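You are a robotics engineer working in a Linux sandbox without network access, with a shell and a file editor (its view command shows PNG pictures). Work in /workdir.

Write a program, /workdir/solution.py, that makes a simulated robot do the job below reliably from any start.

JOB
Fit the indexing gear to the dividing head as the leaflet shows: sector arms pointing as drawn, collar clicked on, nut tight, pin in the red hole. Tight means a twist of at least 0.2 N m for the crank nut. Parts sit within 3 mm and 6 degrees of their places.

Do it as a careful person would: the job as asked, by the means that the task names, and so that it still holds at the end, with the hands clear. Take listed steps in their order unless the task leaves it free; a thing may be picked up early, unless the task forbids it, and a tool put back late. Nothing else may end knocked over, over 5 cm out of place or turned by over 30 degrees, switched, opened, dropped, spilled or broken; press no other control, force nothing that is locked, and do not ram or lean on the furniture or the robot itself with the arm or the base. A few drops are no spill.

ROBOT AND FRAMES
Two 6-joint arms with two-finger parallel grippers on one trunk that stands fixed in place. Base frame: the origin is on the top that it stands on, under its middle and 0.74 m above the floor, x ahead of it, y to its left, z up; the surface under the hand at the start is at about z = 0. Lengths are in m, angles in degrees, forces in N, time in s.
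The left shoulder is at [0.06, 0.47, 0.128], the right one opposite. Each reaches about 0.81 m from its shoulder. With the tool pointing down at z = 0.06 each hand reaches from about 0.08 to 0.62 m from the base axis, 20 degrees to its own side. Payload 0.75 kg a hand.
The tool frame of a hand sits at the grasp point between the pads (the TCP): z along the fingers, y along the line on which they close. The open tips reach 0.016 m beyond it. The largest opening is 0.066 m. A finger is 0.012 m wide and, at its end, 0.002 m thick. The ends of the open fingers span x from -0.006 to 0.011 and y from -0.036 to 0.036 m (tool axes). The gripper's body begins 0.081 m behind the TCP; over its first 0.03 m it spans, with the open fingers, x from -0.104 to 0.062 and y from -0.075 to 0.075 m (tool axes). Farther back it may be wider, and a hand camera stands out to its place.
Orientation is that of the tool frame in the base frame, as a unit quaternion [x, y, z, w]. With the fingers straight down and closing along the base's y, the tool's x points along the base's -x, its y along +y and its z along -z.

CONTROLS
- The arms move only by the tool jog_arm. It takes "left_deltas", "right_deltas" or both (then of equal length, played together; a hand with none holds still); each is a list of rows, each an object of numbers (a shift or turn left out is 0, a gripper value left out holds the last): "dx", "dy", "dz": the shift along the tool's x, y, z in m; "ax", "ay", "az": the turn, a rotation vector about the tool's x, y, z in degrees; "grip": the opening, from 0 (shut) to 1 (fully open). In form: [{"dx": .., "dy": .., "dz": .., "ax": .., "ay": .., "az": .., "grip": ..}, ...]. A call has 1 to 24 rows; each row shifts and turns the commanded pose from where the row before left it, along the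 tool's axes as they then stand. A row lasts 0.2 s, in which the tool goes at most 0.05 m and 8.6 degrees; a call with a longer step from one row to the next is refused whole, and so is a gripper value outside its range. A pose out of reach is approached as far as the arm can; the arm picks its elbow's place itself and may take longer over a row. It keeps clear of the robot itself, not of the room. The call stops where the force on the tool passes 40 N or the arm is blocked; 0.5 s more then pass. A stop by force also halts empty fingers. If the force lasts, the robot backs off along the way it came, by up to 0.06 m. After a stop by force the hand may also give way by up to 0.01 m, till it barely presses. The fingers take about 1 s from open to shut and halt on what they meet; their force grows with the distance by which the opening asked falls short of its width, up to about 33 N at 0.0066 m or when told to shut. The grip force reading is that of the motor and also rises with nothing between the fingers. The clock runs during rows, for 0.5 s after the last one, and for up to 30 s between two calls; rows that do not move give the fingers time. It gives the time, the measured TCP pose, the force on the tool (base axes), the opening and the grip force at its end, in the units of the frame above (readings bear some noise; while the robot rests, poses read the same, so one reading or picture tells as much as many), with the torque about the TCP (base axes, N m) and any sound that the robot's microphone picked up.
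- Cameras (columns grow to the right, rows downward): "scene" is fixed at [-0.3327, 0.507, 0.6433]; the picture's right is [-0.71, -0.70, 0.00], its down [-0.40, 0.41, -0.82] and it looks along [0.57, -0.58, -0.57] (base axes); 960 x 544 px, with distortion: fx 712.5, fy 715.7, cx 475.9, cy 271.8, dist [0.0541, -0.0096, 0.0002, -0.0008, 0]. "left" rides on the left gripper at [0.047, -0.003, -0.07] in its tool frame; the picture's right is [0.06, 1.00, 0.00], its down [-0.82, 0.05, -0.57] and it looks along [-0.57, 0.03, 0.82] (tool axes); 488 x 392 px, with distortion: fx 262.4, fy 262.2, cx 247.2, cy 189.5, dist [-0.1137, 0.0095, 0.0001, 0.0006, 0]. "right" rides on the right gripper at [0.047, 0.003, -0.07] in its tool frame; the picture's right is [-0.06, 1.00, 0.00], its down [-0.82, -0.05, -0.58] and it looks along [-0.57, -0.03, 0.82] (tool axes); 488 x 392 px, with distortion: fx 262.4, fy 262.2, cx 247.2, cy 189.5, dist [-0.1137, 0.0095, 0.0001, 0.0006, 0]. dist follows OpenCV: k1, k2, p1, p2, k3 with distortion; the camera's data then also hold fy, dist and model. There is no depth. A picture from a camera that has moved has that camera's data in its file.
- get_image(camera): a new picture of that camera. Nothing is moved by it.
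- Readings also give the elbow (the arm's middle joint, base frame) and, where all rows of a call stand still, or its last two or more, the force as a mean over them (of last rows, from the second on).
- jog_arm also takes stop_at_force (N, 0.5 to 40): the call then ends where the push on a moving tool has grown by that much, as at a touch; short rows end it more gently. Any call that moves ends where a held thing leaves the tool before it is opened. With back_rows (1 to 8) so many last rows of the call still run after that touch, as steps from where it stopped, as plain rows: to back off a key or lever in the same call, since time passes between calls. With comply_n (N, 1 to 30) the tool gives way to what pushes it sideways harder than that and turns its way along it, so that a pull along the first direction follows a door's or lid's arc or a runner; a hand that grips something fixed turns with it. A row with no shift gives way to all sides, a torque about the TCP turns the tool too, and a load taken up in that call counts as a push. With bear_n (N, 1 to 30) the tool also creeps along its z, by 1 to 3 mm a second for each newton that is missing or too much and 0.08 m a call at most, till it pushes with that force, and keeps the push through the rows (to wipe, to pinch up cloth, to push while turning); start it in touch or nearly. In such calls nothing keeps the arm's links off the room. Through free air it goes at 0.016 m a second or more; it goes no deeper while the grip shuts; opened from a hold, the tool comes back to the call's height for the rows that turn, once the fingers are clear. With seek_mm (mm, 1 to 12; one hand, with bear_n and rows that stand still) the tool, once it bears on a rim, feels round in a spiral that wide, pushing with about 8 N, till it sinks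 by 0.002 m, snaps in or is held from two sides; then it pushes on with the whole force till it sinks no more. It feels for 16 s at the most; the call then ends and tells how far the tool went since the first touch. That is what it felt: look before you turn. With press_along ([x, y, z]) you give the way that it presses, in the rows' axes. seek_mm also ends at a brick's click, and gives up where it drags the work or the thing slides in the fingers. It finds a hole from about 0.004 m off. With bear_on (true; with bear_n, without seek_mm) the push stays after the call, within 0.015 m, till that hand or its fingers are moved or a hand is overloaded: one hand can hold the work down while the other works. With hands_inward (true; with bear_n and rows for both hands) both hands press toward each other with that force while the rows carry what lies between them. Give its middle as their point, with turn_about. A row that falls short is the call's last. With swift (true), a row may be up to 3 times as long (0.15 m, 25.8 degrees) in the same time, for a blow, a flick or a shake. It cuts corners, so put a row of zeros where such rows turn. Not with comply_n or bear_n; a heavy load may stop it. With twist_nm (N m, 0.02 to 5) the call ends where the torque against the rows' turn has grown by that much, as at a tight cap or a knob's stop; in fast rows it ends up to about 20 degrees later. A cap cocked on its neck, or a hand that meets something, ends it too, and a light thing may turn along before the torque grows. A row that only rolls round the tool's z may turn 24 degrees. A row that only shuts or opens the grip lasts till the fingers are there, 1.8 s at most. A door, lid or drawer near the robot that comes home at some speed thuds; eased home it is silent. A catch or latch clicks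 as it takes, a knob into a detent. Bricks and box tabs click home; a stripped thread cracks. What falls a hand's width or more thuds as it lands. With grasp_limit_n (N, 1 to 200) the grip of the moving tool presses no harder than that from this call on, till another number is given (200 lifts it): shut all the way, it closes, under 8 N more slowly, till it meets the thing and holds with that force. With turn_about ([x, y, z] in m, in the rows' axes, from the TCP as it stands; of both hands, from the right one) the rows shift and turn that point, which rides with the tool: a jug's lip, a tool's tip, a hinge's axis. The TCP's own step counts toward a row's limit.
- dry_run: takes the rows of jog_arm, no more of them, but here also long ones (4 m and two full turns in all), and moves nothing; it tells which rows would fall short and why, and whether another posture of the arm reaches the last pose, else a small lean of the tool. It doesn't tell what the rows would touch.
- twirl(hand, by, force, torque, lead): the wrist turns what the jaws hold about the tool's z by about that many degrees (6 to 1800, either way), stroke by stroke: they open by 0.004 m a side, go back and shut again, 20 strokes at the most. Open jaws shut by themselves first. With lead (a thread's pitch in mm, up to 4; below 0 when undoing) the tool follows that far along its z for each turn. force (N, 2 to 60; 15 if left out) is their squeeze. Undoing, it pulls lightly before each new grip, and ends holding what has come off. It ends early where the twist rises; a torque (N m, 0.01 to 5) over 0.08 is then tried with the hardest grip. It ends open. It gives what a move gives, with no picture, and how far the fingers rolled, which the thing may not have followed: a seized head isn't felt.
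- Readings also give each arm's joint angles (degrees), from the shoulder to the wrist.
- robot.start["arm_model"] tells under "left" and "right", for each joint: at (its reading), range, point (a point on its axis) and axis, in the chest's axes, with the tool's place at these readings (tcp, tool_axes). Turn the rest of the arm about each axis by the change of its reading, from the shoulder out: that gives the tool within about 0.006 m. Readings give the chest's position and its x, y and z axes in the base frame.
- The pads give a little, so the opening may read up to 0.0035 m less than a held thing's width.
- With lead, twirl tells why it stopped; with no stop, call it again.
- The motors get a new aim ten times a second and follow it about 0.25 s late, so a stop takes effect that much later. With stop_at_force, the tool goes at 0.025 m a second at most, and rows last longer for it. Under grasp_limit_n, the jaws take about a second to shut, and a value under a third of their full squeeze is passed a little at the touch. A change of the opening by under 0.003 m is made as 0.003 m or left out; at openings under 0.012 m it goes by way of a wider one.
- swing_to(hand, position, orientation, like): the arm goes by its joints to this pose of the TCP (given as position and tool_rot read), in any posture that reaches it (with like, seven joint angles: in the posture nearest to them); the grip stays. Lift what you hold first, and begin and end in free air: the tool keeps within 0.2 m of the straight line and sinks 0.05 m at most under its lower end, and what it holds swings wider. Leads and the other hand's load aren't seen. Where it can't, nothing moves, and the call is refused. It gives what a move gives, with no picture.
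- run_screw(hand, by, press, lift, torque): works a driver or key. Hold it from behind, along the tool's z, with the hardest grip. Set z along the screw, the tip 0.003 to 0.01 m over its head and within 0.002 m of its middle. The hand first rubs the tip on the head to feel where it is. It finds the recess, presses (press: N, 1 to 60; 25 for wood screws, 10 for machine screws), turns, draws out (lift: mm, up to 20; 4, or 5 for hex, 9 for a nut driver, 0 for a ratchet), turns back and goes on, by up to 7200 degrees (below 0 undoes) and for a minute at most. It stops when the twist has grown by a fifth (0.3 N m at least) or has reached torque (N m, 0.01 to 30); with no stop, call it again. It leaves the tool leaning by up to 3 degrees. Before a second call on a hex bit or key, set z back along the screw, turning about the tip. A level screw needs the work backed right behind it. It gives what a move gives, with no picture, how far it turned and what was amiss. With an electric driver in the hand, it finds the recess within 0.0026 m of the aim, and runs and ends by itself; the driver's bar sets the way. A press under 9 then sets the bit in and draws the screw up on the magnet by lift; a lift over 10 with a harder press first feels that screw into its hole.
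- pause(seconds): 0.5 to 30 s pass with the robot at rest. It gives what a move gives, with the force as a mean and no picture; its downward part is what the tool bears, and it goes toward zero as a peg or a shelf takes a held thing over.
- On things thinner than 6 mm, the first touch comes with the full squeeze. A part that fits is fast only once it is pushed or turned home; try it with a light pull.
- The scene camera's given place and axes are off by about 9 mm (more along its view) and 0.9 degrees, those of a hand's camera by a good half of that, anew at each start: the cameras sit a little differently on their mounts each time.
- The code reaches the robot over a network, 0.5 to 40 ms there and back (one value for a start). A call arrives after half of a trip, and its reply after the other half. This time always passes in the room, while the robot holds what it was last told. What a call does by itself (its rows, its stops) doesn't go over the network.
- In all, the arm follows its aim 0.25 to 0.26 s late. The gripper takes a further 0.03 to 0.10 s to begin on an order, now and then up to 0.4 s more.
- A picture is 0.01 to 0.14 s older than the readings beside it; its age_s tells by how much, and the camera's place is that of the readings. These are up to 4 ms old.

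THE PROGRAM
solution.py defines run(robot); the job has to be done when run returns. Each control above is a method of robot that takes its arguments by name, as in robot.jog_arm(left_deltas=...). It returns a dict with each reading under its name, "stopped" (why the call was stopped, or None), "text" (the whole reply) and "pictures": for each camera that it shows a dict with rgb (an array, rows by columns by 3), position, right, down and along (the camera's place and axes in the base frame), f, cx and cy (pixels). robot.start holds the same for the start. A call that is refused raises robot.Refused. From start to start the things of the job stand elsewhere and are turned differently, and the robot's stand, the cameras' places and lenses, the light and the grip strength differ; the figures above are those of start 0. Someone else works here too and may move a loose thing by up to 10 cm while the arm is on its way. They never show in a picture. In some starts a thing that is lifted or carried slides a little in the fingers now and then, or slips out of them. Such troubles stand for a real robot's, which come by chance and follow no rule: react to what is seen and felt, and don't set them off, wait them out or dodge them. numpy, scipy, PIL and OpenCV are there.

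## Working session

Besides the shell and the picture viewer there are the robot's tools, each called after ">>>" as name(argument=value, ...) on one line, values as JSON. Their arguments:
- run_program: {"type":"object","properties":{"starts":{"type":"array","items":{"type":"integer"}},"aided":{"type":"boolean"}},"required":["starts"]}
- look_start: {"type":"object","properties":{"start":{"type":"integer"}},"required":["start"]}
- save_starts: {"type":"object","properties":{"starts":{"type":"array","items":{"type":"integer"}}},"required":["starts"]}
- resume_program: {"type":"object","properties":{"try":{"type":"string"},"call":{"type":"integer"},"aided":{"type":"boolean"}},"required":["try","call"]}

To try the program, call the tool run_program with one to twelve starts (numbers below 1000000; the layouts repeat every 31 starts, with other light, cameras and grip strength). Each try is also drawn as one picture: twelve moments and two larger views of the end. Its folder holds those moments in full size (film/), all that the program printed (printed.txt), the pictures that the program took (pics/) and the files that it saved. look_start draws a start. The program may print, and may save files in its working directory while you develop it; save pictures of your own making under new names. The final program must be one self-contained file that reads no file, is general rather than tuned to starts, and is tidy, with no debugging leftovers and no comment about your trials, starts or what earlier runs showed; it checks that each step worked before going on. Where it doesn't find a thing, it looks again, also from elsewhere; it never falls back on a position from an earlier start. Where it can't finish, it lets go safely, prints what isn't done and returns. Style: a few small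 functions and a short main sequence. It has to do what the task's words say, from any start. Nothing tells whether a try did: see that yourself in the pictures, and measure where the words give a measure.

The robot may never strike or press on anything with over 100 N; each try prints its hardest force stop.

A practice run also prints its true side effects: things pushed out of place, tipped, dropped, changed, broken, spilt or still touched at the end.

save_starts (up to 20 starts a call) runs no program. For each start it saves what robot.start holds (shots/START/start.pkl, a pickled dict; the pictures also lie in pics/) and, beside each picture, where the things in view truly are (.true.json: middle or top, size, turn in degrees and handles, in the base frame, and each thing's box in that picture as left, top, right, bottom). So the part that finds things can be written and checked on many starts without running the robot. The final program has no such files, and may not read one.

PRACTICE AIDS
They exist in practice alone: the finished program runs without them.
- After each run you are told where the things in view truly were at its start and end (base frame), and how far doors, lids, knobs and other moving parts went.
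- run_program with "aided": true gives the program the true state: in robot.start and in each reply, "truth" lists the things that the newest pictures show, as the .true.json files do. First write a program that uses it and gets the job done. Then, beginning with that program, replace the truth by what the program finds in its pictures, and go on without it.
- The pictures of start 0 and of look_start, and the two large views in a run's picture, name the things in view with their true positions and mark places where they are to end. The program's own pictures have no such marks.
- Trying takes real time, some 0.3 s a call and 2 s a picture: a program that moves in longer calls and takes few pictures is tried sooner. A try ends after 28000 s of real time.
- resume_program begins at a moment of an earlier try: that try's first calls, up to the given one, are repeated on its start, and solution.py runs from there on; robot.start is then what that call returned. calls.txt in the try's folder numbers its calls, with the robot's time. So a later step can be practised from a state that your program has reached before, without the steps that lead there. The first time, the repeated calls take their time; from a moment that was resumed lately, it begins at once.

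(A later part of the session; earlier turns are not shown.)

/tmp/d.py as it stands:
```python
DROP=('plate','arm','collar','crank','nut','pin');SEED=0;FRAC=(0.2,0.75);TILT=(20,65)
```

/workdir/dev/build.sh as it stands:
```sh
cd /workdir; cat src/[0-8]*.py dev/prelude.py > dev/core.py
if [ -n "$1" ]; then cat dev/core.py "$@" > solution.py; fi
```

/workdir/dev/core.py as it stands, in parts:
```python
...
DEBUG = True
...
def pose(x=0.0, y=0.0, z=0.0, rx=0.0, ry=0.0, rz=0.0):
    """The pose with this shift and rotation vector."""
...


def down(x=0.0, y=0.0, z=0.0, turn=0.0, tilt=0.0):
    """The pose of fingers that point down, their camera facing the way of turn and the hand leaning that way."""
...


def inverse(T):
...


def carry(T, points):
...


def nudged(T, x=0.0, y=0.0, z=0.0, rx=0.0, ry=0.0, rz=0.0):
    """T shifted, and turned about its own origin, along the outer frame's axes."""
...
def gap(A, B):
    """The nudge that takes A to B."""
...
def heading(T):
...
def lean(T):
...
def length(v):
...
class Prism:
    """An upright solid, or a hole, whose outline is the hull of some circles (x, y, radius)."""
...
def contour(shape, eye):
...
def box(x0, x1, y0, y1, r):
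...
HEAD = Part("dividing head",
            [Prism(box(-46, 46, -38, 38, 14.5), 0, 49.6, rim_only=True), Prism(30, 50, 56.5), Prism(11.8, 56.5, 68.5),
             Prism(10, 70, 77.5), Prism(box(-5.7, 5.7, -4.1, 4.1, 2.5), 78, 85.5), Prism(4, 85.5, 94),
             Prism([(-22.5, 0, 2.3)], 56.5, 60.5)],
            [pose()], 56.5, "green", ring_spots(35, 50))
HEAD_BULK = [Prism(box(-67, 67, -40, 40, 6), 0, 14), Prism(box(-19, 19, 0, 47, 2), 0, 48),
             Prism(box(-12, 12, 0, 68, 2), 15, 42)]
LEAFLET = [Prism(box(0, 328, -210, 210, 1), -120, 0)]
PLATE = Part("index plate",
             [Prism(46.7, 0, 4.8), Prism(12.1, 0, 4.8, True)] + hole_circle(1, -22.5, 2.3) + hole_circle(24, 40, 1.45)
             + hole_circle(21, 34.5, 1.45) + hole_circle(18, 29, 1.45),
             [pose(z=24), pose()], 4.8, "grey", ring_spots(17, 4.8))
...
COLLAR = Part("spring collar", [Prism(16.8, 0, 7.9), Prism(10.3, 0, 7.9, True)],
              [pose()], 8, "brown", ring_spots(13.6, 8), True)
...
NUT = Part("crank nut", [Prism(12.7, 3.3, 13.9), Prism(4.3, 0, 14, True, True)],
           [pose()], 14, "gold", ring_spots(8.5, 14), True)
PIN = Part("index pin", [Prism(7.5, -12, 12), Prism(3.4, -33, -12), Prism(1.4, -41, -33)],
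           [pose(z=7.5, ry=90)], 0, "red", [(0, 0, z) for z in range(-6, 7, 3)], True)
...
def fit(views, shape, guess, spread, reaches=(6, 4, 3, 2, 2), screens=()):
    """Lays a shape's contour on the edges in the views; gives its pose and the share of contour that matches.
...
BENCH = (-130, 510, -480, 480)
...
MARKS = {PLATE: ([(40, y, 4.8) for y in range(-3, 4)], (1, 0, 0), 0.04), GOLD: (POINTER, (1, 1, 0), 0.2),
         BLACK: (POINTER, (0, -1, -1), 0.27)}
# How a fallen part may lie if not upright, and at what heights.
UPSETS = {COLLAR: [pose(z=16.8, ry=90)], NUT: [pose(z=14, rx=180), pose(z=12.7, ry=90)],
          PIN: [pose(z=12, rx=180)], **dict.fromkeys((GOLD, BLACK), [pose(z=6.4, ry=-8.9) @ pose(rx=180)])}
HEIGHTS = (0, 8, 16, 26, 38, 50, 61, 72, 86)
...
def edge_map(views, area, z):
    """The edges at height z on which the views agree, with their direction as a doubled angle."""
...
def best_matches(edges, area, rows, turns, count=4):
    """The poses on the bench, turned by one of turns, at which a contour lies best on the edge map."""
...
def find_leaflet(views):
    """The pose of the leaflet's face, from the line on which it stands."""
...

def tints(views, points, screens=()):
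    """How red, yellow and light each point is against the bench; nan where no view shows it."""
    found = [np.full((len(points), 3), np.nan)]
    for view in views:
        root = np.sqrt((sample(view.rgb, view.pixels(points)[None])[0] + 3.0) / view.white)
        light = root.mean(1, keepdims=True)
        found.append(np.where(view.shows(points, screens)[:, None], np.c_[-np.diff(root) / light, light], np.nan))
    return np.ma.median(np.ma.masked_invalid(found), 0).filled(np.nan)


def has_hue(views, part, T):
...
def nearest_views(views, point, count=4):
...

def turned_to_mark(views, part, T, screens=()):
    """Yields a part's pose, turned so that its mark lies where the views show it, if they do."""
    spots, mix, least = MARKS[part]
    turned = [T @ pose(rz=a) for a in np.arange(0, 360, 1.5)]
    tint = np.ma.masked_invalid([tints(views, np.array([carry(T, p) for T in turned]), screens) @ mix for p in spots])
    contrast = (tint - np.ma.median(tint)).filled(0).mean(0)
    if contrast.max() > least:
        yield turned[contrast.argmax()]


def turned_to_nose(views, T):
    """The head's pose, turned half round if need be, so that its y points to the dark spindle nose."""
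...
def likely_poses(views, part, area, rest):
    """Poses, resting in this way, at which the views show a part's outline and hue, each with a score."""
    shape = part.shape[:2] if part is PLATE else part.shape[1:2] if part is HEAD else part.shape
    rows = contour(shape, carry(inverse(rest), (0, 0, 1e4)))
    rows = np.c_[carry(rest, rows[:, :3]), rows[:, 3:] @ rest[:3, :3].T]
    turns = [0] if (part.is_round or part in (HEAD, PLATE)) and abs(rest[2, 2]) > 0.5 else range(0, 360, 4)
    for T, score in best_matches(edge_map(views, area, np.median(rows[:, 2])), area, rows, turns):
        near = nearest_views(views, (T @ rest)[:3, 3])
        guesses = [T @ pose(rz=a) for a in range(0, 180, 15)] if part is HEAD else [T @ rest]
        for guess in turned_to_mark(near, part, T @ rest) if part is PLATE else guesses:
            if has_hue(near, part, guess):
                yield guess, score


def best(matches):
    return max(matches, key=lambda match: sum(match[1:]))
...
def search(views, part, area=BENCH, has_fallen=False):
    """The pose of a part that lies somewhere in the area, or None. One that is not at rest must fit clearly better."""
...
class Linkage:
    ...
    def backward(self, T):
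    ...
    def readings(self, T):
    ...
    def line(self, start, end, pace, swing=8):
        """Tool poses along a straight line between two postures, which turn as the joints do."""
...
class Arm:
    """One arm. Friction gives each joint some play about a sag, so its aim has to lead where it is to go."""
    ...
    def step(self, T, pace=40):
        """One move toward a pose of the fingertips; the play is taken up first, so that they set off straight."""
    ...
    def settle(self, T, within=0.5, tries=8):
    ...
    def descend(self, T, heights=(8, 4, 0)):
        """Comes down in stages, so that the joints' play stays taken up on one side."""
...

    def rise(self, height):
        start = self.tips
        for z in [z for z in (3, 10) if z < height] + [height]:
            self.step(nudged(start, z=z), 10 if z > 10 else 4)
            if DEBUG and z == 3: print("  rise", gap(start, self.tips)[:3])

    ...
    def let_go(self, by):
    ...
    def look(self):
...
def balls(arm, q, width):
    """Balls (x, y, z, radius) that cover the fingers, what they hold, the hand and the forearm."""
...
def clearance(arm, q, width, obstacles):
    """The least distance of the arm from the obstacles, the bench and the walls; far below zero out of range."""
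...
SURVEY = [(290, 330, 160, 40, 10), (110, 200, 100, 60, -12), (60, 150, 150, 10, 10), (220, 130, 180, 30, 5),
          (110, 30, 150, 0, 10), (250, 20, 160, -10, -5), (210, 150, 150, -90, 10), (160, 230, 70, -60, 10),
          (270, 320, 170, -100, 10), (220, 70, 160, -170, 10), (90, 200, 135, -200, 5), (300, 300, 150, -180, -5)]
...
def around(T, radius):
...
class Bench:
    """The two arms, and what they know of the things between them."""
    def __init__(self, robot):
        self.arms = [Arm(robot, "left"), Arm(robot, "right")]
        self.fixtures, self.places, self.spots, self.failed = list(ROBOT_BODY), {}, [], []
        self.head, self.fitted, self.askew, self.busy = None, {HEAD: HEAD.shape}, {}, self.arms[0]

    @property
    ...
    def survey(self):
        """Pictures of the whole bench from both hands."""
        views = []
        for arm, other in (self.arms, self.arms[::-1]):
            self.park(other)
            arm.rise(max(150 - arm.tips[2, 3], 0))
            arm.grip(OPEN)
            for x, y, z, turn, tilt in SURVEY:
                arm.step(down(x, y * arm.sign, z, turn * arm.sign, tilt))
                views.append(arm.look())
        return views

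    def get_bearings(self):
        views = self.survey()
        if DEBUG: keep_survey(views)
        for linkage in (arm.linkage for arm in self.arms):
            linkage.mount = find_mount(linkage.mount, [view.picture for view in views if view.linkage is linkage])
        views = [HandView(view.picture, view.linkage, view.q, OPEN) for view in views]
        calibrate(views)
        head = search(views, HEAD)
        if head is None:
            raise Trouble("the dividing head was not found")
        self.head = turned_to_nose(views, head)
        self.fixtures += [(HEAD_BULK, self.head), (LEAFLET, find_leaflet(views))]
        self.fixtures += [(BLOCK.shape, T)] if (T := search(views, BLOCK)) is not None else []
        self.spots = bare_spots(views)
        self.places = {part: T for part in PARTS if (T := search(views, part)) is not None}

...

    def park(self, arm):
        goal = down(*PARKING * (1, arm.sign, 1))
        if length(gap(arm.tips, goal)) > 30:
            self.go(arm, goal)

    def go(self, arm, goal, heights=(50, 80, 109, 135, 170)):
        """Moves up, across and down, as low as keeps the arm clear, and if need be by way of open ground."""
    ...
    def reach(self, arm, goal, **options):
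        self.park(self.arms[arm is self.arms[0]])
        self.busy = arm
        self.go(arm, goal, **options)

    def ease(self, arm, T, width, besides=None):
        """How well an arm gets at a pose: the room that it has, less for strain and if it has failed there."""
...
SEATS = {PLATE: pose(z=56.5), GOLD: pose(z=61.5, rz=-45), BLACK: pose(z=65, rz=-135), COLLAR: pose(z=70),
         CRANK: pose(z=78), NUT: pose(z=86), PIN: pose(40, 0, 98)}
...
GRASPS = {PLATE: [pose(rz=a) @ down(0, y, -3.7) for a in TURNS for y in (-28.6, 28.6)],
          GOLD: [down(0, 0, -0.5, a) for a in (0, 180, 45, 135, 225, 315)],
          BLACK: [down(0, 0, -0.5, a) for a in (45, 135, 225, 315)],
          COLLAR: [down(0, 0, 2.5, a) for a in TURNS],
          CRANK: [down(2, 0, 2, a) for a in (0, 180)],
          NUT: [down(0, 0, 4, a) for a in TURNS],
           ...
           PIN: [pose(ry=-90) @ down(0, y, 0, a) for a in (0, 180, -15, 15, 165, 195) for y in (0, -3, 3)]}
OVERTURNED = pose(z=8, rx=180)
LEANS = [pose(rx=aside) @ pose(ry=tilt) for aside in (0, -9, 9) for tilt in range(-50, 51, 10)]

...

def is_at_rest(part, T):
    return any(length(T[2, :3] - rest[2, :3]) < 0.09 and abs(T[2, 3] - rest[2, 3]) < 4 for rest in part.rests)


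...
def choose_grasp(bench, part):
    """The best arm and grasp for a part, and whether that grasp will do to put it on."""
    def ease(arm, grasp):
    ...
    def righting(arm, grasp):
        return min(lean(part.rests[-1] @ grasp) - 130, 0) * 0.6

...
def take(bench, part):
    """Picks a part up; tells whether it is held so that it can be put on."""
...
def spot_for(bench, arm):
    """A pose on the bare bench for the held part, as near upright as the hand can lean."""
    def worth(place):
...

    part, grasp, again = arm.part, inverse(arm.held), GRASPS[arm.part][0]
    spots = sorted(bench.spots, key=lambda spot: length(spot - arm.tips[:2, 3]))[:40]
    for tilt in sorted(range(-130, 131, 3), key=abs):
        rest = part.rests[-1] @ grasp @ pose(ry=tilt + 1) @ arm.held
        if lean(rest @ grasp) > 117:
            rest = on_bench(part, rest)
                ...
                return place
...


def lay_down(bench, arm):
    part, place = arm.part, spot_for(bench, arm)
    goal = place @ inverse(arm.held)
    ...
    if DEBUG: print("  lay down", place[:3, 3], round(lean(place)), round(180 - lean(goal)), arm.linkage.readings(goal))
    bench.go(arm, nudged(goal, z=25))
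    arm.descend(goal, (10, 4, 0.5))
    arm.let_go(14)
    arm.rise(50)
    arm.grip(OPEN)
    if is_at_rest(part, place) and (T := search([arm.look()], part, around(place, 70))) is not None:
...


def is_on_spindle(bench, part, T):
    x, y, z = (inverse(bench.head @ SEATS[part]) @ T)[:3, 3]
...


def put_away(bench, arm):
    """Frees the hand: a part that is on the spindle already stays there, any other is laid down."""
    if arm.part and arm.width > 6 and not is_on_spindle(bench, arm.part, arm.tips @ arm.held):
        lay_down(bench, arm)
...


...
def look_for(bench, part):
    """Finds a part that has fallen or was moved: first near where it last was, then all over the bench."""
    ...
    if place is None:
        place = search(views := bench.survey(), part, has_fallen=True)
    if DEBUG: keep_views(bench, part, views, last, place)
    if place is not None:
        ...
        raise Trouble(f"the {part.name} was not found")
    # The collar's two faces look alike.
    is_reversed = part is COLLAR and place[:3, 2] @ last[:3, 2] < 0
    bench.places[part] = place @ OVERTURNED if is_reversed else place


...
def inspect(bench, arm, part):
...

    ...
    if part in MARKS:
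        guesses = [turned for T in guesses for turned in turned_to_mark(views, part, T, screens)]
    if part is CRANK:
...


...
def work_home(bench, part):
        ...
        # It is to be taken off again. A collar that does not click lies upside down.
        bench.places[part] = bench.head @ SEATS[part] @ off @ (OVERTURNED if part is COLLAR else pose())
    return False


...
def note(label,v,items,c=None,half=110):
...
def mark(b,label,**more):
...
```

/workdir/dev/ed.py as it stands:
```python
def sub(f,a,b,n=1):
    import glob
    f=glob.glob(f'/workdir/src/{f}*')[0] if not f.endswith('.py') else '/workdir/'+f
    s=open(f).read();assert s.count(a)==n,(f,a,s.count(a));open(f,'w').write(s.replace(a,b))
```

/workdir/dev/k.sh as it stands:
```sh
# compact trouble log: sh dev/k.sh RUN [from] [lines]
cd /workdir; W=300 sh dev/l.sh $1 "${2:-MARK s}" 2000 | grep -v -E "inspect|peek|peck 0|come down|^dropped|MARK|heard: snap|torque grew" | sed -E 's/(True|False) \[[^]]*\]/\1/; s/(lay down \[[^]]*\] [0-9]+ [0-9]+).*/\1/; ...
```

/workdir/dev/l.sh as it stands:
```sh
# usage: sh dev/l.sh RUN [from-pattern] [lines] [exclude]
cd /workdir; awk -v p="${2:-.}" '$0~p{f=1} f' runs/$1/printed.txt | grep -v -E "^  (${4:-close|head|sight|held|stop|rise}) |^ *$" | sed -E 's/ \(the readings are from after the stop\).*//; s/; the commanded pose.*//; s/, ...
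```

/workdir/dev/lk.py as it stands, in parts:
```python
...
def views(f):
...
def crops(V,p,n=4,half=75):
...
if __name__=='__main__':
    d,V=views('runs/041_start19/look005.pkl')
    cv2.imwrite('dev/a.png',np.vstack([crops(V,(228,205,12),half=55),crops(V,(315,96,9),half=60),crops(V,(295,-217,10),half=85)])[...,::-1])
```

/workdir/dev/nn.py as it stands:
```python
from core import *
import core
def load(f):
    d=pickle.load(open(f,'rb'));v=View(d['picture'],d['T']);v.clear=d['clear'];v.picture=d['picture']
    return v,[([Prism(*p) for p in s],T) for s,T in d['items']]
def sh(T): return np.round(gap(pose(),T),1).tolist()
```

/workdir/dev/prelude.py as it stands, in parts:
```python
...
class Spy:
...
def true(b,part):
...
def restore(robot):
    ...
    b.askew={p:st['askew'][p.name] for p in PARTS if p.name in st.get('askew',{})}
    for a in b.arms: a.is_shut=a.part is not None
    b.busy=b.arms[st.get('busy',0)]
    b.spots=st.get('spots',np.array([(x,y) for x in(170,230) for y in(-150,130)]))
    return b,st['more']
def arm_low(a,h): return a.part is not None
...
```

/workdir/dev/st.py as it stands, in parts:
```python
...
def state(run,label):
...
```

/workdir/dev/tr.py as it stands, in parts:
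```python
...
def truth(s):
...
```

View /workdir/dev/a.png

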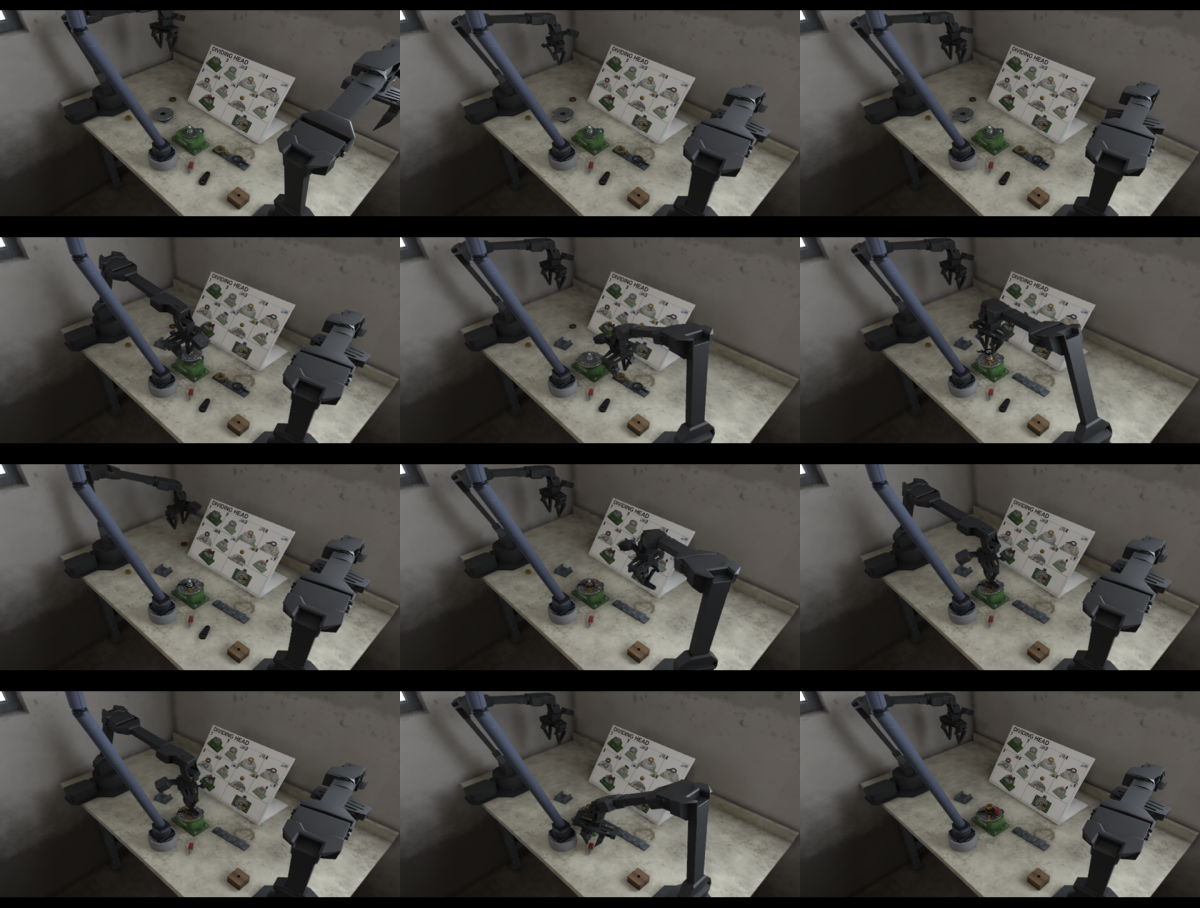

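```bash
cd /workdir && cat > /tmp/t.py <<'E'
from st import *
import glob
fs=sorted(glob.glob('runs/043_start28/film/*'));ims=[cv2.imread(f,0) for f in fs]
t=ims[0][80:100,342:392]
for f,i in zip(fs,ims):
    m=cv2.matchTemplate(cv2.resize(i[74:106,336:398],None,fx=4,fy=4),cv2.resize(t,None,fx=4,fy=4),cv2.TM_CCOEFF_NORMED);print(f[-10:],np.unravel_index(m.argmax(),m.shape),round(float(m.max()),2))
b=state('043_start28','surveyed')
for a in b.arms:
    Q=[a.linkage.readings(down(x,y*a.sign,z,t*a.sign,tl)) for x,y,z,t,tl in SURVEY]
    print([round(min(clearance(a,a.linkage.backward(T),66,b.fixtures[5:6]) for T in a.linkage.line(p,q,10))) for p,q in zip(Q,Q[1:])])
E
./py /tmp/t.py | sed 's/np.int64//g'; python3 - <<'E'
import pickle
for s in (28,18,0,21):
    d=pickle.load(open(f'/workdir/shots/{s}/start.pkl','rb'));print(s,d['left_position'],d['right_position'])
E
```

```text
/00_0s.png ((24), (24)) 1.0
01_38s.png ((24), (24)) 0.99
2_105s.png ((24), (24)) 0.99
3_147s.png ((24), (24)) 0.98
4_217s.png ((24), (24)) 0.99
5_300s.png ((24), (24)) 0.99
6_416s.png ((24), (24)) 0.99
7_582s.png ((20), (32)) 0.97
8_804s.png ((20), (32)) 0.97
9_945s.png ((20), (32)) 0.97
_1108s.png ((20), (32)) 0.97
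_1264s.png ((20), (32)) 0.98
[28, 37, 37, 57, 88, 65, 44, 29, 30, 18, 16]
[27, 37, 37, 57, 88, 64, 44, 29, 30, 18, 15]
28 [0.3361, 0.3756, 0.2536] [0.3, -0.4701, 0.3259]
18 [0.2851, 0.2115, 0.3003] [0.3487, -0.0651, 0.2507]
0 [0.3197, 0.1539, 0.275] [0.3416, -0.096, 0.2515]
21 [0.3761, 0.3869, 0.2529] [0.3004, -0.4695, 0.3251]
```

```bash
cd /workdir && cat > /tmp/t.py <<'E'
from st import *
import glob
o=[]
for d in sorted(glob.glob('runs/04[13]_*')+glob.glob('runs/038_*')):
    try: b=state(d[5:],'surveyed');s=int(d.split('start')[1]);T=truth(s)['leaflet']
    except Exception: continue
    o.append((s,np.round(gap(T,b.fixtures[5][1]@pose(ry=54))[[0,1,5]]).astype(int).tolist()))
print(o)
E
./py /tmp/t.py
```

```text
[(12, [6, -2, -1]), (13, [-3, 0, -1]), (15, [0, -6, -1]), (16, [-4, 0, 0]), (17, [4, 1, 1]), (18, [8, -3, 0]), (19, [1, -1, -1]), (20, [6, 2, 0]), (22, [1, 4, 0]), (23, [-5, 3, 0]), (1, [0, 1, 0]), (12, [6, -3, -1]), (14, [-2, 1, 1]), (17, [4, 2, 1]), (19, [2, -2, -1]), (2, [9, -2, -1]), (3, [12, 6, 0]), (7, [1, 2, 0]), (0, [4, 2, 1]), (12, [6, -6, -1]), (14, [-2, 0, 1]), (24, [10, 1, -1]), (25, [8, -1, 0]), (27, [8, 1, 1]), (28, [0, -8, -1]), (30, [5, 1, 0]), (7, [1, 0, 0])]
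```

```bash
cd /workdir && cat > /tmp/e.py <<'E'
from ed import sub
sub('25','box(0, 328, -210, 210, 1), -120, 0)','box(0, 335, -228, 228, 1), -120, 3)')
sub('35','''# How a fallen part''','''DOWEL_HOLE = ([(-22.5, y, 0) for y in (-1.5, 0, 1.5)], (0, 0, -1), 0.03)
# How a fallen part''')
sub('35','''UPSETS = {COLLAR: [pose(z=16.8, ry=90)], NUT: [pose(z=14, rx=180), pose(z=12.7, ry=90)],
          PIN: [pose(z=12, rx=180)], **dict''','''UPSETS = {PLATE: [pose(z=4.8, rx=180)], COLLAR: [pose(z=16.8, ry=90)], PIN: [pose(z=12, rx=180)],
          NUT: [pose(z=14, rx=180), pose(z=12.7, ry=90)],
          **dict''')
sub('35','''def turned_to_mark(views, part, T, screens=()):
    """Yields a part's pose, turned so that its mark lies where the views show it, if they do."""
    spots, mix, least = MARKS[part]''','''def turned_to_mark(views, mark, T, screens=()):
    """Yields a part's pose, turned so that its mark lies where the views show it, if they do."""
    spots, mix, least = mark''')
sub('35','''        guesses = [T @ pose(rz=a) for a in range(0, 180, 15)] if part is HEAD else [T @ rest]
        for guess in turned_to_mark(near, part, T @ rest) if part is PLATE else guesses:
            if has_hue(near, part, guess):
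                yield guess, score
''','''        guesses = [T @ pose(rz=a) for a in range(0, 180, 15)] if part is HEAD else [T @ rest]
        if part is PLATE:
            # The plate's back differs from its face only in that it lacks the red mark.
            guesses = turned_to_mark(near, MARKS[part] if rest[2, 2] > 0 else DOWEL_HOLE, T @ rest)
            score += 0.3 * (rest[2, 2] > 0)
        yield from ((guess, score) for guess in guesses if has_hue(near, part, guess))
''')
sub('75','turned_to_mark(views, part, T, screens)','turned_to_mark(views, MARKS[part], T, screens)')
sub('50','''    def rise(self, height):
        start = self.tips
        for z in [z for z in (3, 10) if z < height] + [height]:
            self.step(nudged(start, z=z), 10 if z > 10 else 4)
''','''    def rise(self, height, backward=False):
        start = self.tips
        for z in [z for z in (3, 10) if z < height] + [height]:
            self.step(start @ pose(z=-z) if backward else nudged(start, z=z), 10 if z > 10 else 4)
''')
sub('60','''    def park(self, arm):''','''    def other(self, arm):
        return self.arms[arm is self.arms[0]]

    def park(self, arm):''')
sub('60','self.park(self.arms[arm is self.arms[0]])','self.park(self.other(arm))')
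sub('60','''        for arm, other in (self.arms, self.arms[::-1]):
            self.park(other)''','''        for arm in self.arms:
            self.park(self.other(arm))''')
sub('70','''        return min(lean(part.rests[-1] @ grasp) - 130, 0) * 0.6''','''        return 0 if part is PLATE else min(lean(part.rests[-1] @ grasp) - 130, 0) * 0.6''')
sub('70','''        rest = part.rests[-1] @ grasp @ pose(ry=tilt + 1) @ arm.held
''','''        rest = upright @ (pose(ry=tilt + 1) if abs(upright[2, 1]) < 0.7 else pose(rx=tilt)) @ arm.held
''')
sub('70','''    spots = sorted(bench.spots,''','''    upright = part.rests[-1] @ grasp
    spots = sorted(bench.spots,''')
sub('70','''    arm.rise(50)
''','''    arm.rise(50, backward=True)
''')
sub('70','''def is_on_spindle(''','''def hand_over(bench, arm):
    """Passes the plate to the other hand, which takes it by its faces and so can turn it over."""
    def meeting(z, turn):
        slope = pose(220, 0, z, rz=turn * arm.sign) @ pose(ry=45)
        place = slope @ down() @ pose(rz=-heading(inverse(arm.held)) + 180)
        return (arm, place @ inverse(arm.held)), (other, slope @ down(-28, 0, -2.4, 0, -90) @ pose(rz=90))

    other = bench.other(arm)
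    (_, offer), (_, pinch) = max((meeting(z, turn) for z in (140, 170, 200) for turn in range(50, 131, 20)),
                                 key=lambda hands: sum(bench.ease(*hand, 36) for hand in hands))
    bench.go(arm, offer)
    arm.settle(offer, 2, 3)
    other.grip(36)
    bench.go(other, pinch @ pose(z=-120))
    for z in (-30, -10, 0):
        other.settle(pinch @ pose(z=z), 2, 2)
    other.grip(0)
    if DEBUG: print("  hand over", round(other.width, 1), [note("hand", a.look(), [(PLATE.shape, arm.tips @ arm.held)], half=190) for a in (arm, other)])
    if other.width < 1.5:
        other.rise(120, backward=True)
        return
    other.part, other.held, bench.busy = PLATE, inverse(pinch) @ offer @ arm.held, other
    arm.let_go(8)
    arm.rise(100, backward=True)


def is_on_spindle(''')
sub('70','''        lay_down(bench, arm)
    arm.let_go(10)''','''        if arm.part is PLATE and lean(arm.held) < 60:
            hand_over(bench, arm)
        lay_down(bench, bench.busy)
    arm.let_go(10)''')
sub('70','''    bench.go(arm, nudged(goal, z=25))
    arm.descend(goal, (10, 4, 0.5))''','''    bench.reach(arm, nudged(goal, z=25))
    arm.descend(goal, (10, 4, 0.5))''')
sub('70','if arm.part and arm.width > 6 and','if arm.part and arm.width > 1.5 and')
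E
./py /tmp/e.py; sh dev/build.sh; cat > /tmp/t.py <<'E'
from lk import *
from st import *
import time
core.DEBUG=2
for f in ['041_start19/look005','041_start19/look008','041_start17/look003','041_start2/look006','041_start3/look003']:
    d,V=views(f'runs/{f}.pkl');t=time.time()
    T=search(V,PLATE,BENCH if len(V)>20 else around(d['last'],170),True);print(f,d['true'],round(time.time()-t))
core.DEBUG=0
def tele(a,T,pace=0):
    a.q=a.aim=a.linkage.readings(T);A,B=[balls(x,x.q,36) for x in b.arms];A,B=[np.vstack([X[:86],X[-6:]]) for X in (A,B)]
    print(a.side,np.round(a.q),np.round(T[:3,3]),round((length(A[:,None,:3]-B[:,:3])-A[:,None,3]-B[:,3]).min()))
Arm.step=tele
def grip(a,w): a.width=w or 4;a.is_shut=w==0
Arm.grip=grip
for k in (0,):
    b=state('041_start19','surveyed');b.places.pop(PLATE);a=b.busy=b.arms[k];b.park(b.other(a));a.width=36
    a.part=PLATE;a.held=inverse(pose(z=4.8,rx=180)@pose(z=4)@GRASPS[PLATE][7]);tele(a,down(300,100*a.sign,50,-60*a.sign))
    try: put_away(b,a)
    except AttributeError: pass
E
./py /tmp/t.py | sed 's/, /,/g'
```

```text
  search index plate [([434,-166,24,167,0],0.4,0.54),([439,-167,19,-178,31],0.5,0.43),([441,-165,20,176,35],0.47,0.45),([438,-169,18,158,37],0.45,0.44)]
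041_start19/look005 [([0.315,0.096,0.009],47.0,172,[-0.002,0.02])] 63
  search index plate [([462,45,25,-13,37],0.53,0.38),([465,52,21,-7,37],0.52,0.38),([434,-166,24,-62,0],0.36,0.54),([436,-168,22,-30,38],0.45,0.43)]
041_start19/look008 [([0.315,0.096,0.009],47.0,172,[-0.002,0.02])] 55
  search index plate [([280,164,1,-86,0],0.88,0.86),([280,164,4,-87,3],0.96,0.76),([280,164,4,-87,4],0.95,0.71),([280,164,4,-87,3],0.93,0.53)]
041_start17/look003 [([0.282,0.164,0.006],-87.0,4,[-0.001,0.012])] 6
  search index plate [([307,-24,0,-90,0],0.88,0.79),([308,-24,-1,-90,1],0.88,0.69),([308,-24,0,-90,1],0.89,0.58),([307,-24,5,-90,180],0.88,0.49)]
041_start2/look006 [([0.303,-0.021,0.003],-90.0,0,[0.0,0.005])] 6
  search index plate [([235,189,24,-68,0],0.88,0.86),([235,189,25,-68,0],0.88,0.76),([235,189,25,-68,0],0.88,0.74),([235,189,25,-68,0],0.88,0.53)]
041_start3/look003 [([0.23,0.183,0.027],-68.0,0,[0.024,0.029])] 10
right [ 13. -20. 119.  -2.  80.  15.] [ 300. -420.  170.] 687
left [-58.  23.  91.   3.  67.   3.] [300. 100.  50.] 347
left [-59.  10. 110.   3.  61.   1.] [250. 160.  50.] 405
left [-68.   0. 104.  -1.  31.   6.] [248.   7. 197.] 354
right [43. -4. 89. 40. 77. 22.] [ 256. -100.  303.] 94
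right [52.  2. 94. 40. 62. 22.] [235. -40. 239.] 41
right [54.  4. 95. 41. 59. 21.] [230. -27. 225.] 23
right [55.  5. 95. 41. 58. 21.] [227. -20. 218.] 15
left [-68.  -0. 105.  -1.  31.   6.] [247.   9. 199.] 16
left [-68.  -1. 105.  -1.  32.   6.] [246.  13. 204.] 18
left [-67. -15. 107.  -1.  44.   5.] [224.  73. 268.] 80
left [-59.   2.  96.   3.  83. -58.] [250. 160. 170.] 95
left [-12. -20. 119.   3.  82. -12.] [300. 420. 170.] 356
right [ 104.    0.  151. -106.   49.   62.] [ 150. -140.   62.] 527
right [ 104.    4.  152. -109.   51.   67.] [ 150. -140.   47.] 532
right [ 104.    6.  152. -111.   51.   69.] [ 150. -140.   41.] 535
right [ 104.    7.  152. -111.   52.   70.] [ 150. -140.   38.] 536
right [ 105.    6.  152. -111.   52.   70.] [ 148. -142.   39.] 537
right [ 107.    5.  153. -109.   52.   69.] [ 144. -146.   42.] 541
right [116.  -2. 155. -96.  55.  62.] [ 119. -171.   61.] 563
```

```bash
cd /workdir && cat > /tmp/t2.py <<'E'
from lk import *
d,V=views('runs/041_start19/look005.pkl');area=(250,380,30,160)
for z in (0,8,16):
    rest=pose(z=z)@UPSETS[PLATE][0]
    rows = contour(PLATE.shape[:2], carry(inverse(rest), (0, 0, 1e4)));rows = np.c_[carry(rest, rows[:, :3]), rows[:, 3:] @ rest[:3, :3].T]
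    T,s=next(best_matches(edge_map(V,area,np.median(rows[:,2])),area,rows,[0]));near=nearest_views(V,(T@rest)[:3,3])
    turned=[T@rest@pose(rz=a) for a in np.arange(0,360,1.5)]
    t=np.nanmean([tints(near,np.array([carry(U,p) for U in turned]))[:,2] for p in DOWEL_HOLE[0]],0)
    print(z,T[:2,3],round(s,2),has_hue(near,PLATE,T@rest),round(np.median(t),2),round(t.min(),2),heading(turned[t.argmin()]))
    U,sh_=fit(near,PLATE.shape[:2],T@rest,(3,3,3,8,8,.01),(10,7,5,3));turned=[U@pose(rz=a) for a in np.arange(0,360,1.5)]
    t=np.nanmean([tints(near,np.array([carry(U,p) for U in turned]))[:,2] for p in DOWEL_HOLE[0]],0)
    print('   ',U[:3,3],lean(U),sh_,round(np.median(t),2),round(t.min(),2),heading(turned[t.argmin()]))
    print([(np.round(T[:2,3]),round(s,2)) for T,s in best_matches(edge_map(V,BENCH,np.median(rows[:,2])),BENCH,rows,[0])])
E
./py /tmp/t2.py
```

```text
0 [315.  94.] 0.22 True 0.73 0.58 46.50000000000002
    [314.3  94.2  11.6] 171.98836895799138 0.7386196769456681 0.72 0.34 46.6699734249185
[(array([315.,  94.]), np.float64(0.22)), (array([ 463., -172.]), np.float64(0.16)), (array([ 59., 272.]), np.float64(0.14)), (array([ 114., -443.]), np.float64(0.13))]
8 [314.  95.] 0.33 True 0.72 0.58 52.50000000000001
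    [314.3  94.2  11.4] 172.001996073186 0.7632776934749621 0.72 0.35 48.170062391137535
[(array([314.,  95.]), np.float64(0.33)), (array([ 456., -172.]), np.float64(0.19)), (array([ 59., 272.]), np.float64(0.17)), (array([469.,  39.]), np.float64(0.15))]
16 [311.  93.] 0.2 True 0.73 0.68 43.50000000000001
    [314.1  94.2  11.7] 171.84360441194963 0.7207488299531981 0.72 0.36 48.15553912805881
[(array([ 443., -167.]), np.float64(0.22)), (array([ 264., -176.]), np.float64(0.22)), (array([311.,  93.]), np.float64(0.2)), (array([ 442., -184.]), np.float64(0.2))]
```

```bash
cd /workdir && cat > /tmp/e.py <<'E'
from ed import sub
sub('35','''UPSETS = {PLATE: [pose(z=4.8, rx=180)], COLLAR: [pose(z=16.8, ry=90)], PIN: [pose(z=12, rx=180)],
          NUT: [pose(z=14, rx=180), pose(z=12.7, ry=90)],
          **dict''','''UPSETS = {COLLAR: [pose(z=16.8, ry=90)], NUT: [pose(z=14, rx=180), pose(z=12.7, ry=90)],
          PIN: [pose(z=12, rx=180)], **dict''')
sub('35','[(-22.5, y, 0) for','[(-22.5, y, 4.8) for')
sub('35','''            # The plate's back differs from its face only in that it lacks the red mark.
            guesses = turned_to_mark(near, MARKS[part] if rest[2, 2] > 0 else DOWEL_HOLE, T @ rest)
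            score += 0.3 * (rest[2, 2] > 0)
''','''            guesses = [*turned_to_mark(near, MARKS[part], T @ rest), *turned_to_mark(near, DOWEL_HOLE, T @ rest)][:1]
''')
sub('35','''def tints(''','''def without_drawings(views, leaflet):
    """The views with the leaflet blanked out, so that what is drawn on it is not taken for a part."""
    for view in views:
        T = inverse(leaflet) @ view.T
        rays = view.rays(np.argwhere(view.clear)[:, ::-1]) @ T[:3, :3].T
        hits = T[:2, 3] - rays[:, :2] * T[2, 3] / np.minimum(rays[:, 2:], -1e-6)
        view.clear[view.clear > 0] = (np.abs(hits - (175, 0)) > (155, 205)).any(1)
    return views


def tints(''')
sub('60','''        self.head = turned_to_nose(views, head)
        self.fixtures += [(HEAD_BULK, self.head), (LEAFLET, find_leaflet(views))]
''','''        self.head, self.leaflet = turned_to_nose(views, head), find_leaflet(views)
        views = without_drawings(views, self.leaflet)
        self.fixtures += [(HEAD_BULK, self.head), (LEAFLET, self.leaflet)]
''')
sub('60','''        self.head, self.fitted, self.askew, self.busy = None, {HEAD: HEAD.shape}, {}, self.arms[0]
''','''        self.fitted, self.askew, self.busy = {HEAD: HEAD.shape}, {}, self.arms[0]
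        self.head = self.leaflet = None
''')
sub('70','''            views.append(arm.look())
    return views
''','''            views.append(arm.look())
    return without_drawings(views, bench.leaflet)
''')
sub('70','''        place = search(views := bench.survey(), part, has_fallen=True)
''','''        views = without_drawings(bench.survey(), bench.leaflet)
        place = search(views, part, has_fallen=True)
''')
sub('70','''    # The collar's two faces look alike.
    is_reversed = part is COLLAR and place[:3, 2] @ last[:3, 2] < 0
    bench.places[part] = place @ OVERTURNED if is_reversed else place
''','''    # The collar's two faces look alike, and so do the plate's but for the red mark.
    is_reversed = part is COLLAR and place[:3, 2] @ last[:3, 2] < 0
    if part is PLATE:
        is_reversed = not list(turned_to_mark(nearest_views(views, place[:3, 3]), MARKS[part], place))
    bench.places[part] = overturned(part, place) if is_reversed else place
''')
sub('70','OVERTURNED = pose(z=8, rx=180)\n','')
sub('70','''def is_at_rest(''','''def overturned(part, T):
    return T @ pose(z=part.face, rx=180)


def is_at_rest(''')
sub('75','''        bench.places[part] = bench.head @ SEATS[part] @ off @ (OVERTURNED if part is COLLAR else pose())''','''        bench.places[part] = bench.head @ SEATS[part] @ (overturned(part, off) if part is COLLAR else off)''')
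sub('dev/prelude.py',"    for a in b.arms: a.is_shut","    b.leaflet=b.fixtures[5][1]\n    for a in b.arms: a.is_shut")
sub('dev/st.py',"    return b","    b.leaflet=b.fixtures[5][1];return b")
E
./py /tmp/e.py; sh dev/build.sh; cat > /tmp/t2.py <<'E'
from lk import *
from st import *
import time
core.DEBUG=2
for f in ['041_start19/look005','041_start17/look005','041_start2/look008']:
    d,V=views(f'runs/{f}.pkl');t=time.time();b=state(f.split('/')[0],'surveyed');without_drawings(V,b.leaflet);print(time.time()-t)
    T=search(V,PLATE,BENCH if len(V)>20 else around(d['last'],170),True);print(f,d['true'],round(time.time()-t),len(list(turned_to_mark(nearest_views(V,T[:3,3]),MARKS[PLATE],T))))
E
./py /tmp/t2.py | sed 's/, /,/g'
cat > dev/flip.py <<'E'
def until_proper(b,part):
    for _ in range(7):
        try:
            put_away(b,b.busy)
            if part not in b.places: look_for(b,part)
            print('STATE',part.name,true(b,part),round(lean(b.places[part])))
            if choose_grasp(b,part)[2]: return true(b,part)[0][2]
            take(b,part)
        except Trouble as t: print(t)
def run(robot):
    b=Bench(Spy(robot));b.get_bearings();mark(b,'surveyed');out=[]
    for part in FLIP:
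        try:
            if part is PLATE:
                take(b,part);b.busy.held=overturned(part,b.busy.held);put_away(b,b.busy);b.places.pop(part,0)
            else:
                if part is NUT:
                    shape=NUT.shape;NUT.shape=[Prism(12.7,0.1,10.7),shape[1]]
                b.places[part]=overturned(part,b.places[part])
                try: take(b,part)
                finally:
                    if part is NUT: NUT.shape=shape
        except Trouble as t: print(t)
        out.append((part.name,until_proper(b,part)))
    print(' '*3000);print(out)
E
echo "FLIP=[PLATE,COLLAR,NUT]" > /tmp/d.py; sh dev/build.sh /tmp/d.py dev/flip.py
```

```text
1.133638620376587
  search index plate [([315,94,6,47,7],0.92,0.23),([315,94,6,47,7],0.92,0.12),([315,94,6,47,7],0.92,0.1),([315,94,2,47,0],0.61,0.22)]
041_start19/look005 [([0.315,0.096,0.009],47.0,172,[-0.002,0.02])] 31 0
0.3669407367706299
  search index plate [([280,164,3,-87,3],0.92,0.48),([280,164,2,-86,1],0.82,0.58),([280,164,3,-87,3],0.92,0.38),([280,164,3,-87,3],0.89,0.21)]
041_start17/look005 [([0.282,0.164,0.006],-87.0,4,[-0.001,0.012])] 9 1
0.356189489364624
  search index plate [([307,-24,0,-90,0],0.92,0.45),([307,-24,0,-90,0],0.91,0.35),([307,-24,0,-90,0],0.91,0.14),([199,-4,24,78,0],0.17,0.16)]
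041_start2/look008 [([0.303,-0.021,0.003],-90.0,0,[0.0,0.005])] 9 1
```

>>> run_program(starts=[4,8], aided=true)

```text
start 4: the program ran to its end; ended at 1611 s after 853 calls; force stops 0; side effects: none; picture: runs/045_start4/film.png
truly, at the start (base frame, m): index plate middle [0.314, 0.237, 0.027], turned -79.0 degrees; gold sector arm middle [0.291, -0.232, 0.022], turned -70.0 degrees; black sector arm middle [0.319, -0.307, 0.022], turned -70.0 degrees; index crank middle [0.078, -0.108, 0.004], turned -99.0 degrees; index pin middle [0.214, -0.167, 0.008], turned 141.0 degrees; spring collar middle [0.359, 0.08, 0.004], turned 15.0 degrees; crank nut middle [0.048, 0.165, 0.007], turned -54.0 degrees; leaflet middle [0.505, 0.073, 0.133], turned -88.0 degrees; disc rest middle [0.314, 0.237, 0.012], turned -114.0 degrees; arm rest middle [0.304, -0.266, 0.008], turned -70.0 degrees; pin block middle [0.11, -0.3, 0.015], turned -90.0 degrees
truly, at the end (base frame, m): index plate middle [0.258, 0.16, 0.003], turned -59.0 degrees; gold sector arm middle [0.291, -0.232, 0.022], turned -70.0 degrees; black sector arm middle [0.319, -0.307, 0.022], turned -70.0 degrees; index crank middle [0.078, -0.108, 0.004], turned -99.0 degrees; index pin middle [0.214, -0.167, 0.008], turned 141.0 degrees; spring collar middle [0.054, 0.173, 0.004], turned -141.0 degrees; crank nut middle [0.02, 0.189, 0.007], turned 137.0 degrees; arm rest middle [0.304, -0.266, 0.008], turned -70.0 degrees; pin block middle [0.11, -0.3, 0.015], turned -90.0 degrees; disc rest middle [0.314, 0.237, 0.012], turned -114.0 degrees
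                                                                                                                                                                                                                                                                                                                                                                                                                                                                                                                                                                                                                                                                                                                                                                                                                                                                                                                                                                                                                                                                                                                                                                                                                                                                                                                                                                                                                                                                                                                                                                                                                                                                                                                                                                                                                                                                                                                                                                                                                                                                                                                                                                                                                                                                                                                                                                                                                                                                                                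                                   
[('index plate', 0), ('spring collar', None), ('crank nut', 0)]

start 8: the program ran to its end; ended at 1216 s after 635 calls; force stops 0; side effects: none; picture: runs/045_start8/film.png
truly, at the start (base frame, m): index plate middle [0.235, 0.274, 0.027], turned -75.0 degrees; gold sector arm middle [0.256, -0.215, 0.022], turned -123.0 degrees; black sector arm middle [0.213, -0.283, 0.022], turned -123.0 degrees; index crank middle [0.225, 0.144, 0.004], turned -42.0 degrees; index pin middle [0.028, -0.201, 0.008], turned -125.0 degrees; spring collar middle [0.292, -0.031, 0.004], turned -92.0 degrees; crank nut middle [0.036, 0.21, 0.007], turned 127.0 degrees; leaflet middle [0.499, 0.084, 0.133], turned -94.0 degrees; arm rest middle [0.237, -0.246, 0.008], turned -123.0 degrees; disc rest middle [0.235, 0.274, 0.012], turned -110.0 degrees; pin block middle [0.11, -0.3, 0.015], turned -90.0 degrees
truly, at the end (base frame, m): index plate middle [0.083, 0.1, 0.003], turned -92.0 degrees; gold sector arm middle [0.256, -0.215, 0.022], turned -123.0 degrees; black sector arm middle [0.213, -0.283, 0.022], turned -123.0 degrees; index crank middle [0.225, 0.144, 0.004], turned -42.0 degrees; index pin middle [0.028, -0.201, 0.008], turned -125.0 degrees; spring collar middle [0.08, -0.122, 0.004], turned -4.0 degrees; crank nut middle [0.41, 0.42, 0.007], turned 14.0 degrees; disc rest middle [0.235, 0.274, 0.012], turned -110.0 degrees; arm rest middle [0.237, -0.246, 0.008], turned -123.0 degrees; pin block middle [0.11, -0.3, 0.015], turned -90.0 degrees; leaflet middle [0.499, 0.084, 0.133], turned -94.0 degrees
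                                                                                                                                                                                                                                                                                                                                                                                                                                                                                                                                                                                                                                                                                                                                                                                                                                                                                                                                                                                                                                                                                                                                                                                                                                                                                                                                                                                                                                                                                                                                                                                                                                                                                                                                                                                                                                                                                                                                                                                                                                                                                                                                                                                                                                                                                                                                                                                                                                                                                                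                                    
[('index plate', 0), ('spring collar', 180), ('crank nut', 0)]
```

```bash
cd /workdir; for s in 4 8; do echo == $s; W=150 sh dev/k.sh 045_start$s "MARK s" 100 | grep -v STATE | awk '/found/{f=$0;next} {if(f)print f;f="";print}'; done
```

```text
== 4
take plate left True 0 48.4
 hand over 4.7 [3,4]
 lay down [ 136.2 -182.2 21.9] 28 62
 found plate [6,7] ([133,-186,-0],-120,0) [([0.133,-0.186,0.021],-118,156)
take plate right False 0 19.4
 hand over 4.7 [11,12]
 lay down [258.9 154.3 21.9] 28 62
 found plate [15,16] ([259,162,-1],-58,0) [([0.258,0.16,0.003],-59,0)
take collar left False 51 14.8
 [222 jog_arm] stopped in row 1 (left hand): the held thing left the tool
the collar slipped out of the fingers
 found collar [22,23] ([363,82,-0],-1,0) [([0.362,0.08,0.004],11,0)
take collar left False 51 15.5
 lay down [166.6 152.9 16.7] 83 47
 found collar [34,35] ([157,156,17],-23,90) [([0.158,0.152,0.017],66,90)
take collar left False 40 12.2
take nut left False 51 14.9
 [756 jog_arm] stopped in row 5 (left hand): the held thing left the tool
the nut slipped out of the fingers
 found nut [44,45] ([22,190,14],1,180) [([0.02,0.189,0.007],137,0)
take nut left False 51 14.9
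the nut is not where it was
 found nut [49,50] ([22,191,14],1,180) [([0.02,0.189,0.007],137,0)
take nut left False 51 14.9
the nut is not where it was
 found nut [54,55] ([22,190,-0],-1,0) [([0.02,0.189,0.007],137,0)
[('plate',0),('collar',None),('nut',0)]
== 8
take plate left True 0 45.3
 hand over 4.7 [3,4]
 lay down [ 196.2 -122.2 21.9] 28 62
 found plate [7,8] ([188,-129,-0],-121,0) [([0.189,-0.124,0.022],-119,155)
take plate right False 0 20.2
 hand over 4.7 [12,13]
 lay down [82.2 93.8 21.9] 28 62
 found plate [16,17] ([86,98,-0],-91,0) [([0.083,0.1,0.003],-92,0)
take collar right False 51 13.6
 lay down [ 146. -150.8 16.7] 83 46
 found collar [27,28] ([156,-151,15],-80,91) [([0.147,-0.151,0.017],-82,90)
take collar right False 40 24.3
 lay down [ 80. -120. 0.] 0 49
 found collar [34,35] ([84,-123,0],0,0) [([0.08,-0.122,0.004],-4,180)
take nut left False 51 14.9
 lay down [292. 179.5 12.4] 86 44
 found nut [41,42] ([283,172,12],18,90) [([0.279,0.183,0.013],-163,90)
take nut left False 41 17.2
 lay down [320.1 209.6 0.4] 6 44
 found nut [48,49] ([319,210,14],2,180) [([0.317,0.211,0.013],-104,174)
take nut left False 51 14.9
 lay down [410.3 392. 12.4] 86 44
 found nut [55,56] ([410,390,13],131,90) [([0.404,0.389,0.013],111,90)
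take nut left False 40 24.5
 lay down [410.4 420. 0.4] 6 44
 found nut [62,63] ([411,419,0],0,0) [([0.41,0.42,0.007],14,0)
[('plate',0),('collar',180),('nut',0)]
```

```bash
cd /workdir && grep -n -A40 "take spring collar left False.* 40 12.2" runs/045_start4/printed.txt | grep -v -E "close|rise|head" | cut -c1-150 | head -16; cat > /tmp/t2.py <<'E'
from lk import *
core.DEBUG=2;ims=[]
for f in ['045_start4/look044','045_start4/look049','045_start4/look054','045_start8/look048','045_start8/look055','045_start8/look062']:
    d,V=views(f'runs/{f}.pkl');p=np.array(d['true'][0][0])*1000
    T=search(V,NUT,around(d['place'],70),True);print(f,d['true'][0][2])
    if f[-2:] in('44','48','55'): ims.append(crops(V,d['place'][:3,3],half=22))
cv2.imwrite('dev/a.png',cv2.resize(np.vstack(ims),None,fx=.7,fy=.7)[...,::-1])
E
./py /tmp/t2.py | sed 's/, /,/g'
```

```text
60:take spring collar left False [-95.9   6.2 137.8  66.9  43.7  58.5] 40 12.2
65-take crank nut left False [-123.7   10.5  142.4   76.2   54.4 -131.1] 51 14.9
70-   [756 jog_arm] stopped in row 5 (left hand): the held thing left the tool; the commanded pose is now the measured one
71-  stop [-123.    3.  142.   71.   56. -122.] [-123.   -0.  140.   68.   56. -119.]
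72-the crank nut slipped out of the fingers
73-  found crank nut [42, 43] ([22.0, 190.0, 14.0], 1, 180) [([0.02, 0.189, 0.007], 137.0, 0, [0.0, 0.014])]
74-  found crank nut [44, 45] ([22.0, 190.0, 14.0], 1, 180) [([0.02, 0.189, 0.007], 137.0, 0, [0.0, 0.014])]
75-STATE crank nut [([0.02, 0.189, 0.007], 137.0, 0, [0.0, 0.014])] 180
76-take crank nut left False [-132.3   11.1  141.3   67.1   59.4 -132.7] 51 14.9
78-the crank nut is not where it was
79-  found crank nut [47, 48] ([22.0, 190.0, 14.0], 1, 180) [([0.02, 0.189, 0.007], 137.0, 0, [0.0, 0.014])]
80-  found crank nut [49, 50] ([22.0, 191.0, 14.0], 1, 180) [([0.02, 0.189, 0.007], 137.0, 0, [0.0, 0.014])]
81-STATE crank nut [([0.02, 0.189, 0.007], 137.0, 0, [0.0, 0.014])] 180
82-take crank nut left False [-132.3   11.   141.5   67.3   59.2 -132.7] 51 14.9
84-the crank nut is not where it was
85-  found crank nut [52, 53] ([22.0, 190.0, -0.0], -1, 0) [([0.02, 0.189, 0.007], 137.0, 0, [0.0, 0.014])]
  search crank nut [([22,190,14,1,180],0.93,0.84),([22,190,0,-1,0],0.87,0.83),([22,190,14,7,174],0.93,0.74),([22,191,-3,-3,5],0.91,0.73)]
045_start4/look044 0
  search crank nut [([22,191,14,1,180],0.89,0.84),([22,190,14,9,174],0.95,0.74),([22,190,0,-1,0],0.85,0.82),([22,192,-3,-4,6],0.93,0.72)]
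045_start4/look049 0
  search crank nut [([22,190,0,-1,0],0.91,0.82),([22,191,14,0,180],0.82,0.84),([22,192,-2,-3,5],0.94,0.72),([23,190,15,17,174],0.91,0.74)]
045_start4/look054 0
  search crank nut [([319,210,14,2,180],0.94,0.79),([319,210,13,8,179],0.94,0.69),([318,211,-3,-10,14],0.85,0.66),([319,210,13,8,178],0.94,0.54)]
045_start8/look048 174
  search crank nut [([410,390,13,131,90],0.62,0.35),([395,385,13,-35,88],0.56,0.38),([410,390,13,-15,91],0.68,0.25),([394,385,13,-63,88],0.55,0.31)]
045_start8/look055 90
  search crank nut [([411,419,0,0,0],0.75,0.77),([411,420,0,-2,3],0.8,0.67),([410,420,17,-8,177],0.75,0.64),([411,419,15,-4,180],0.59,0.74)]
045_start8/look062 0
```

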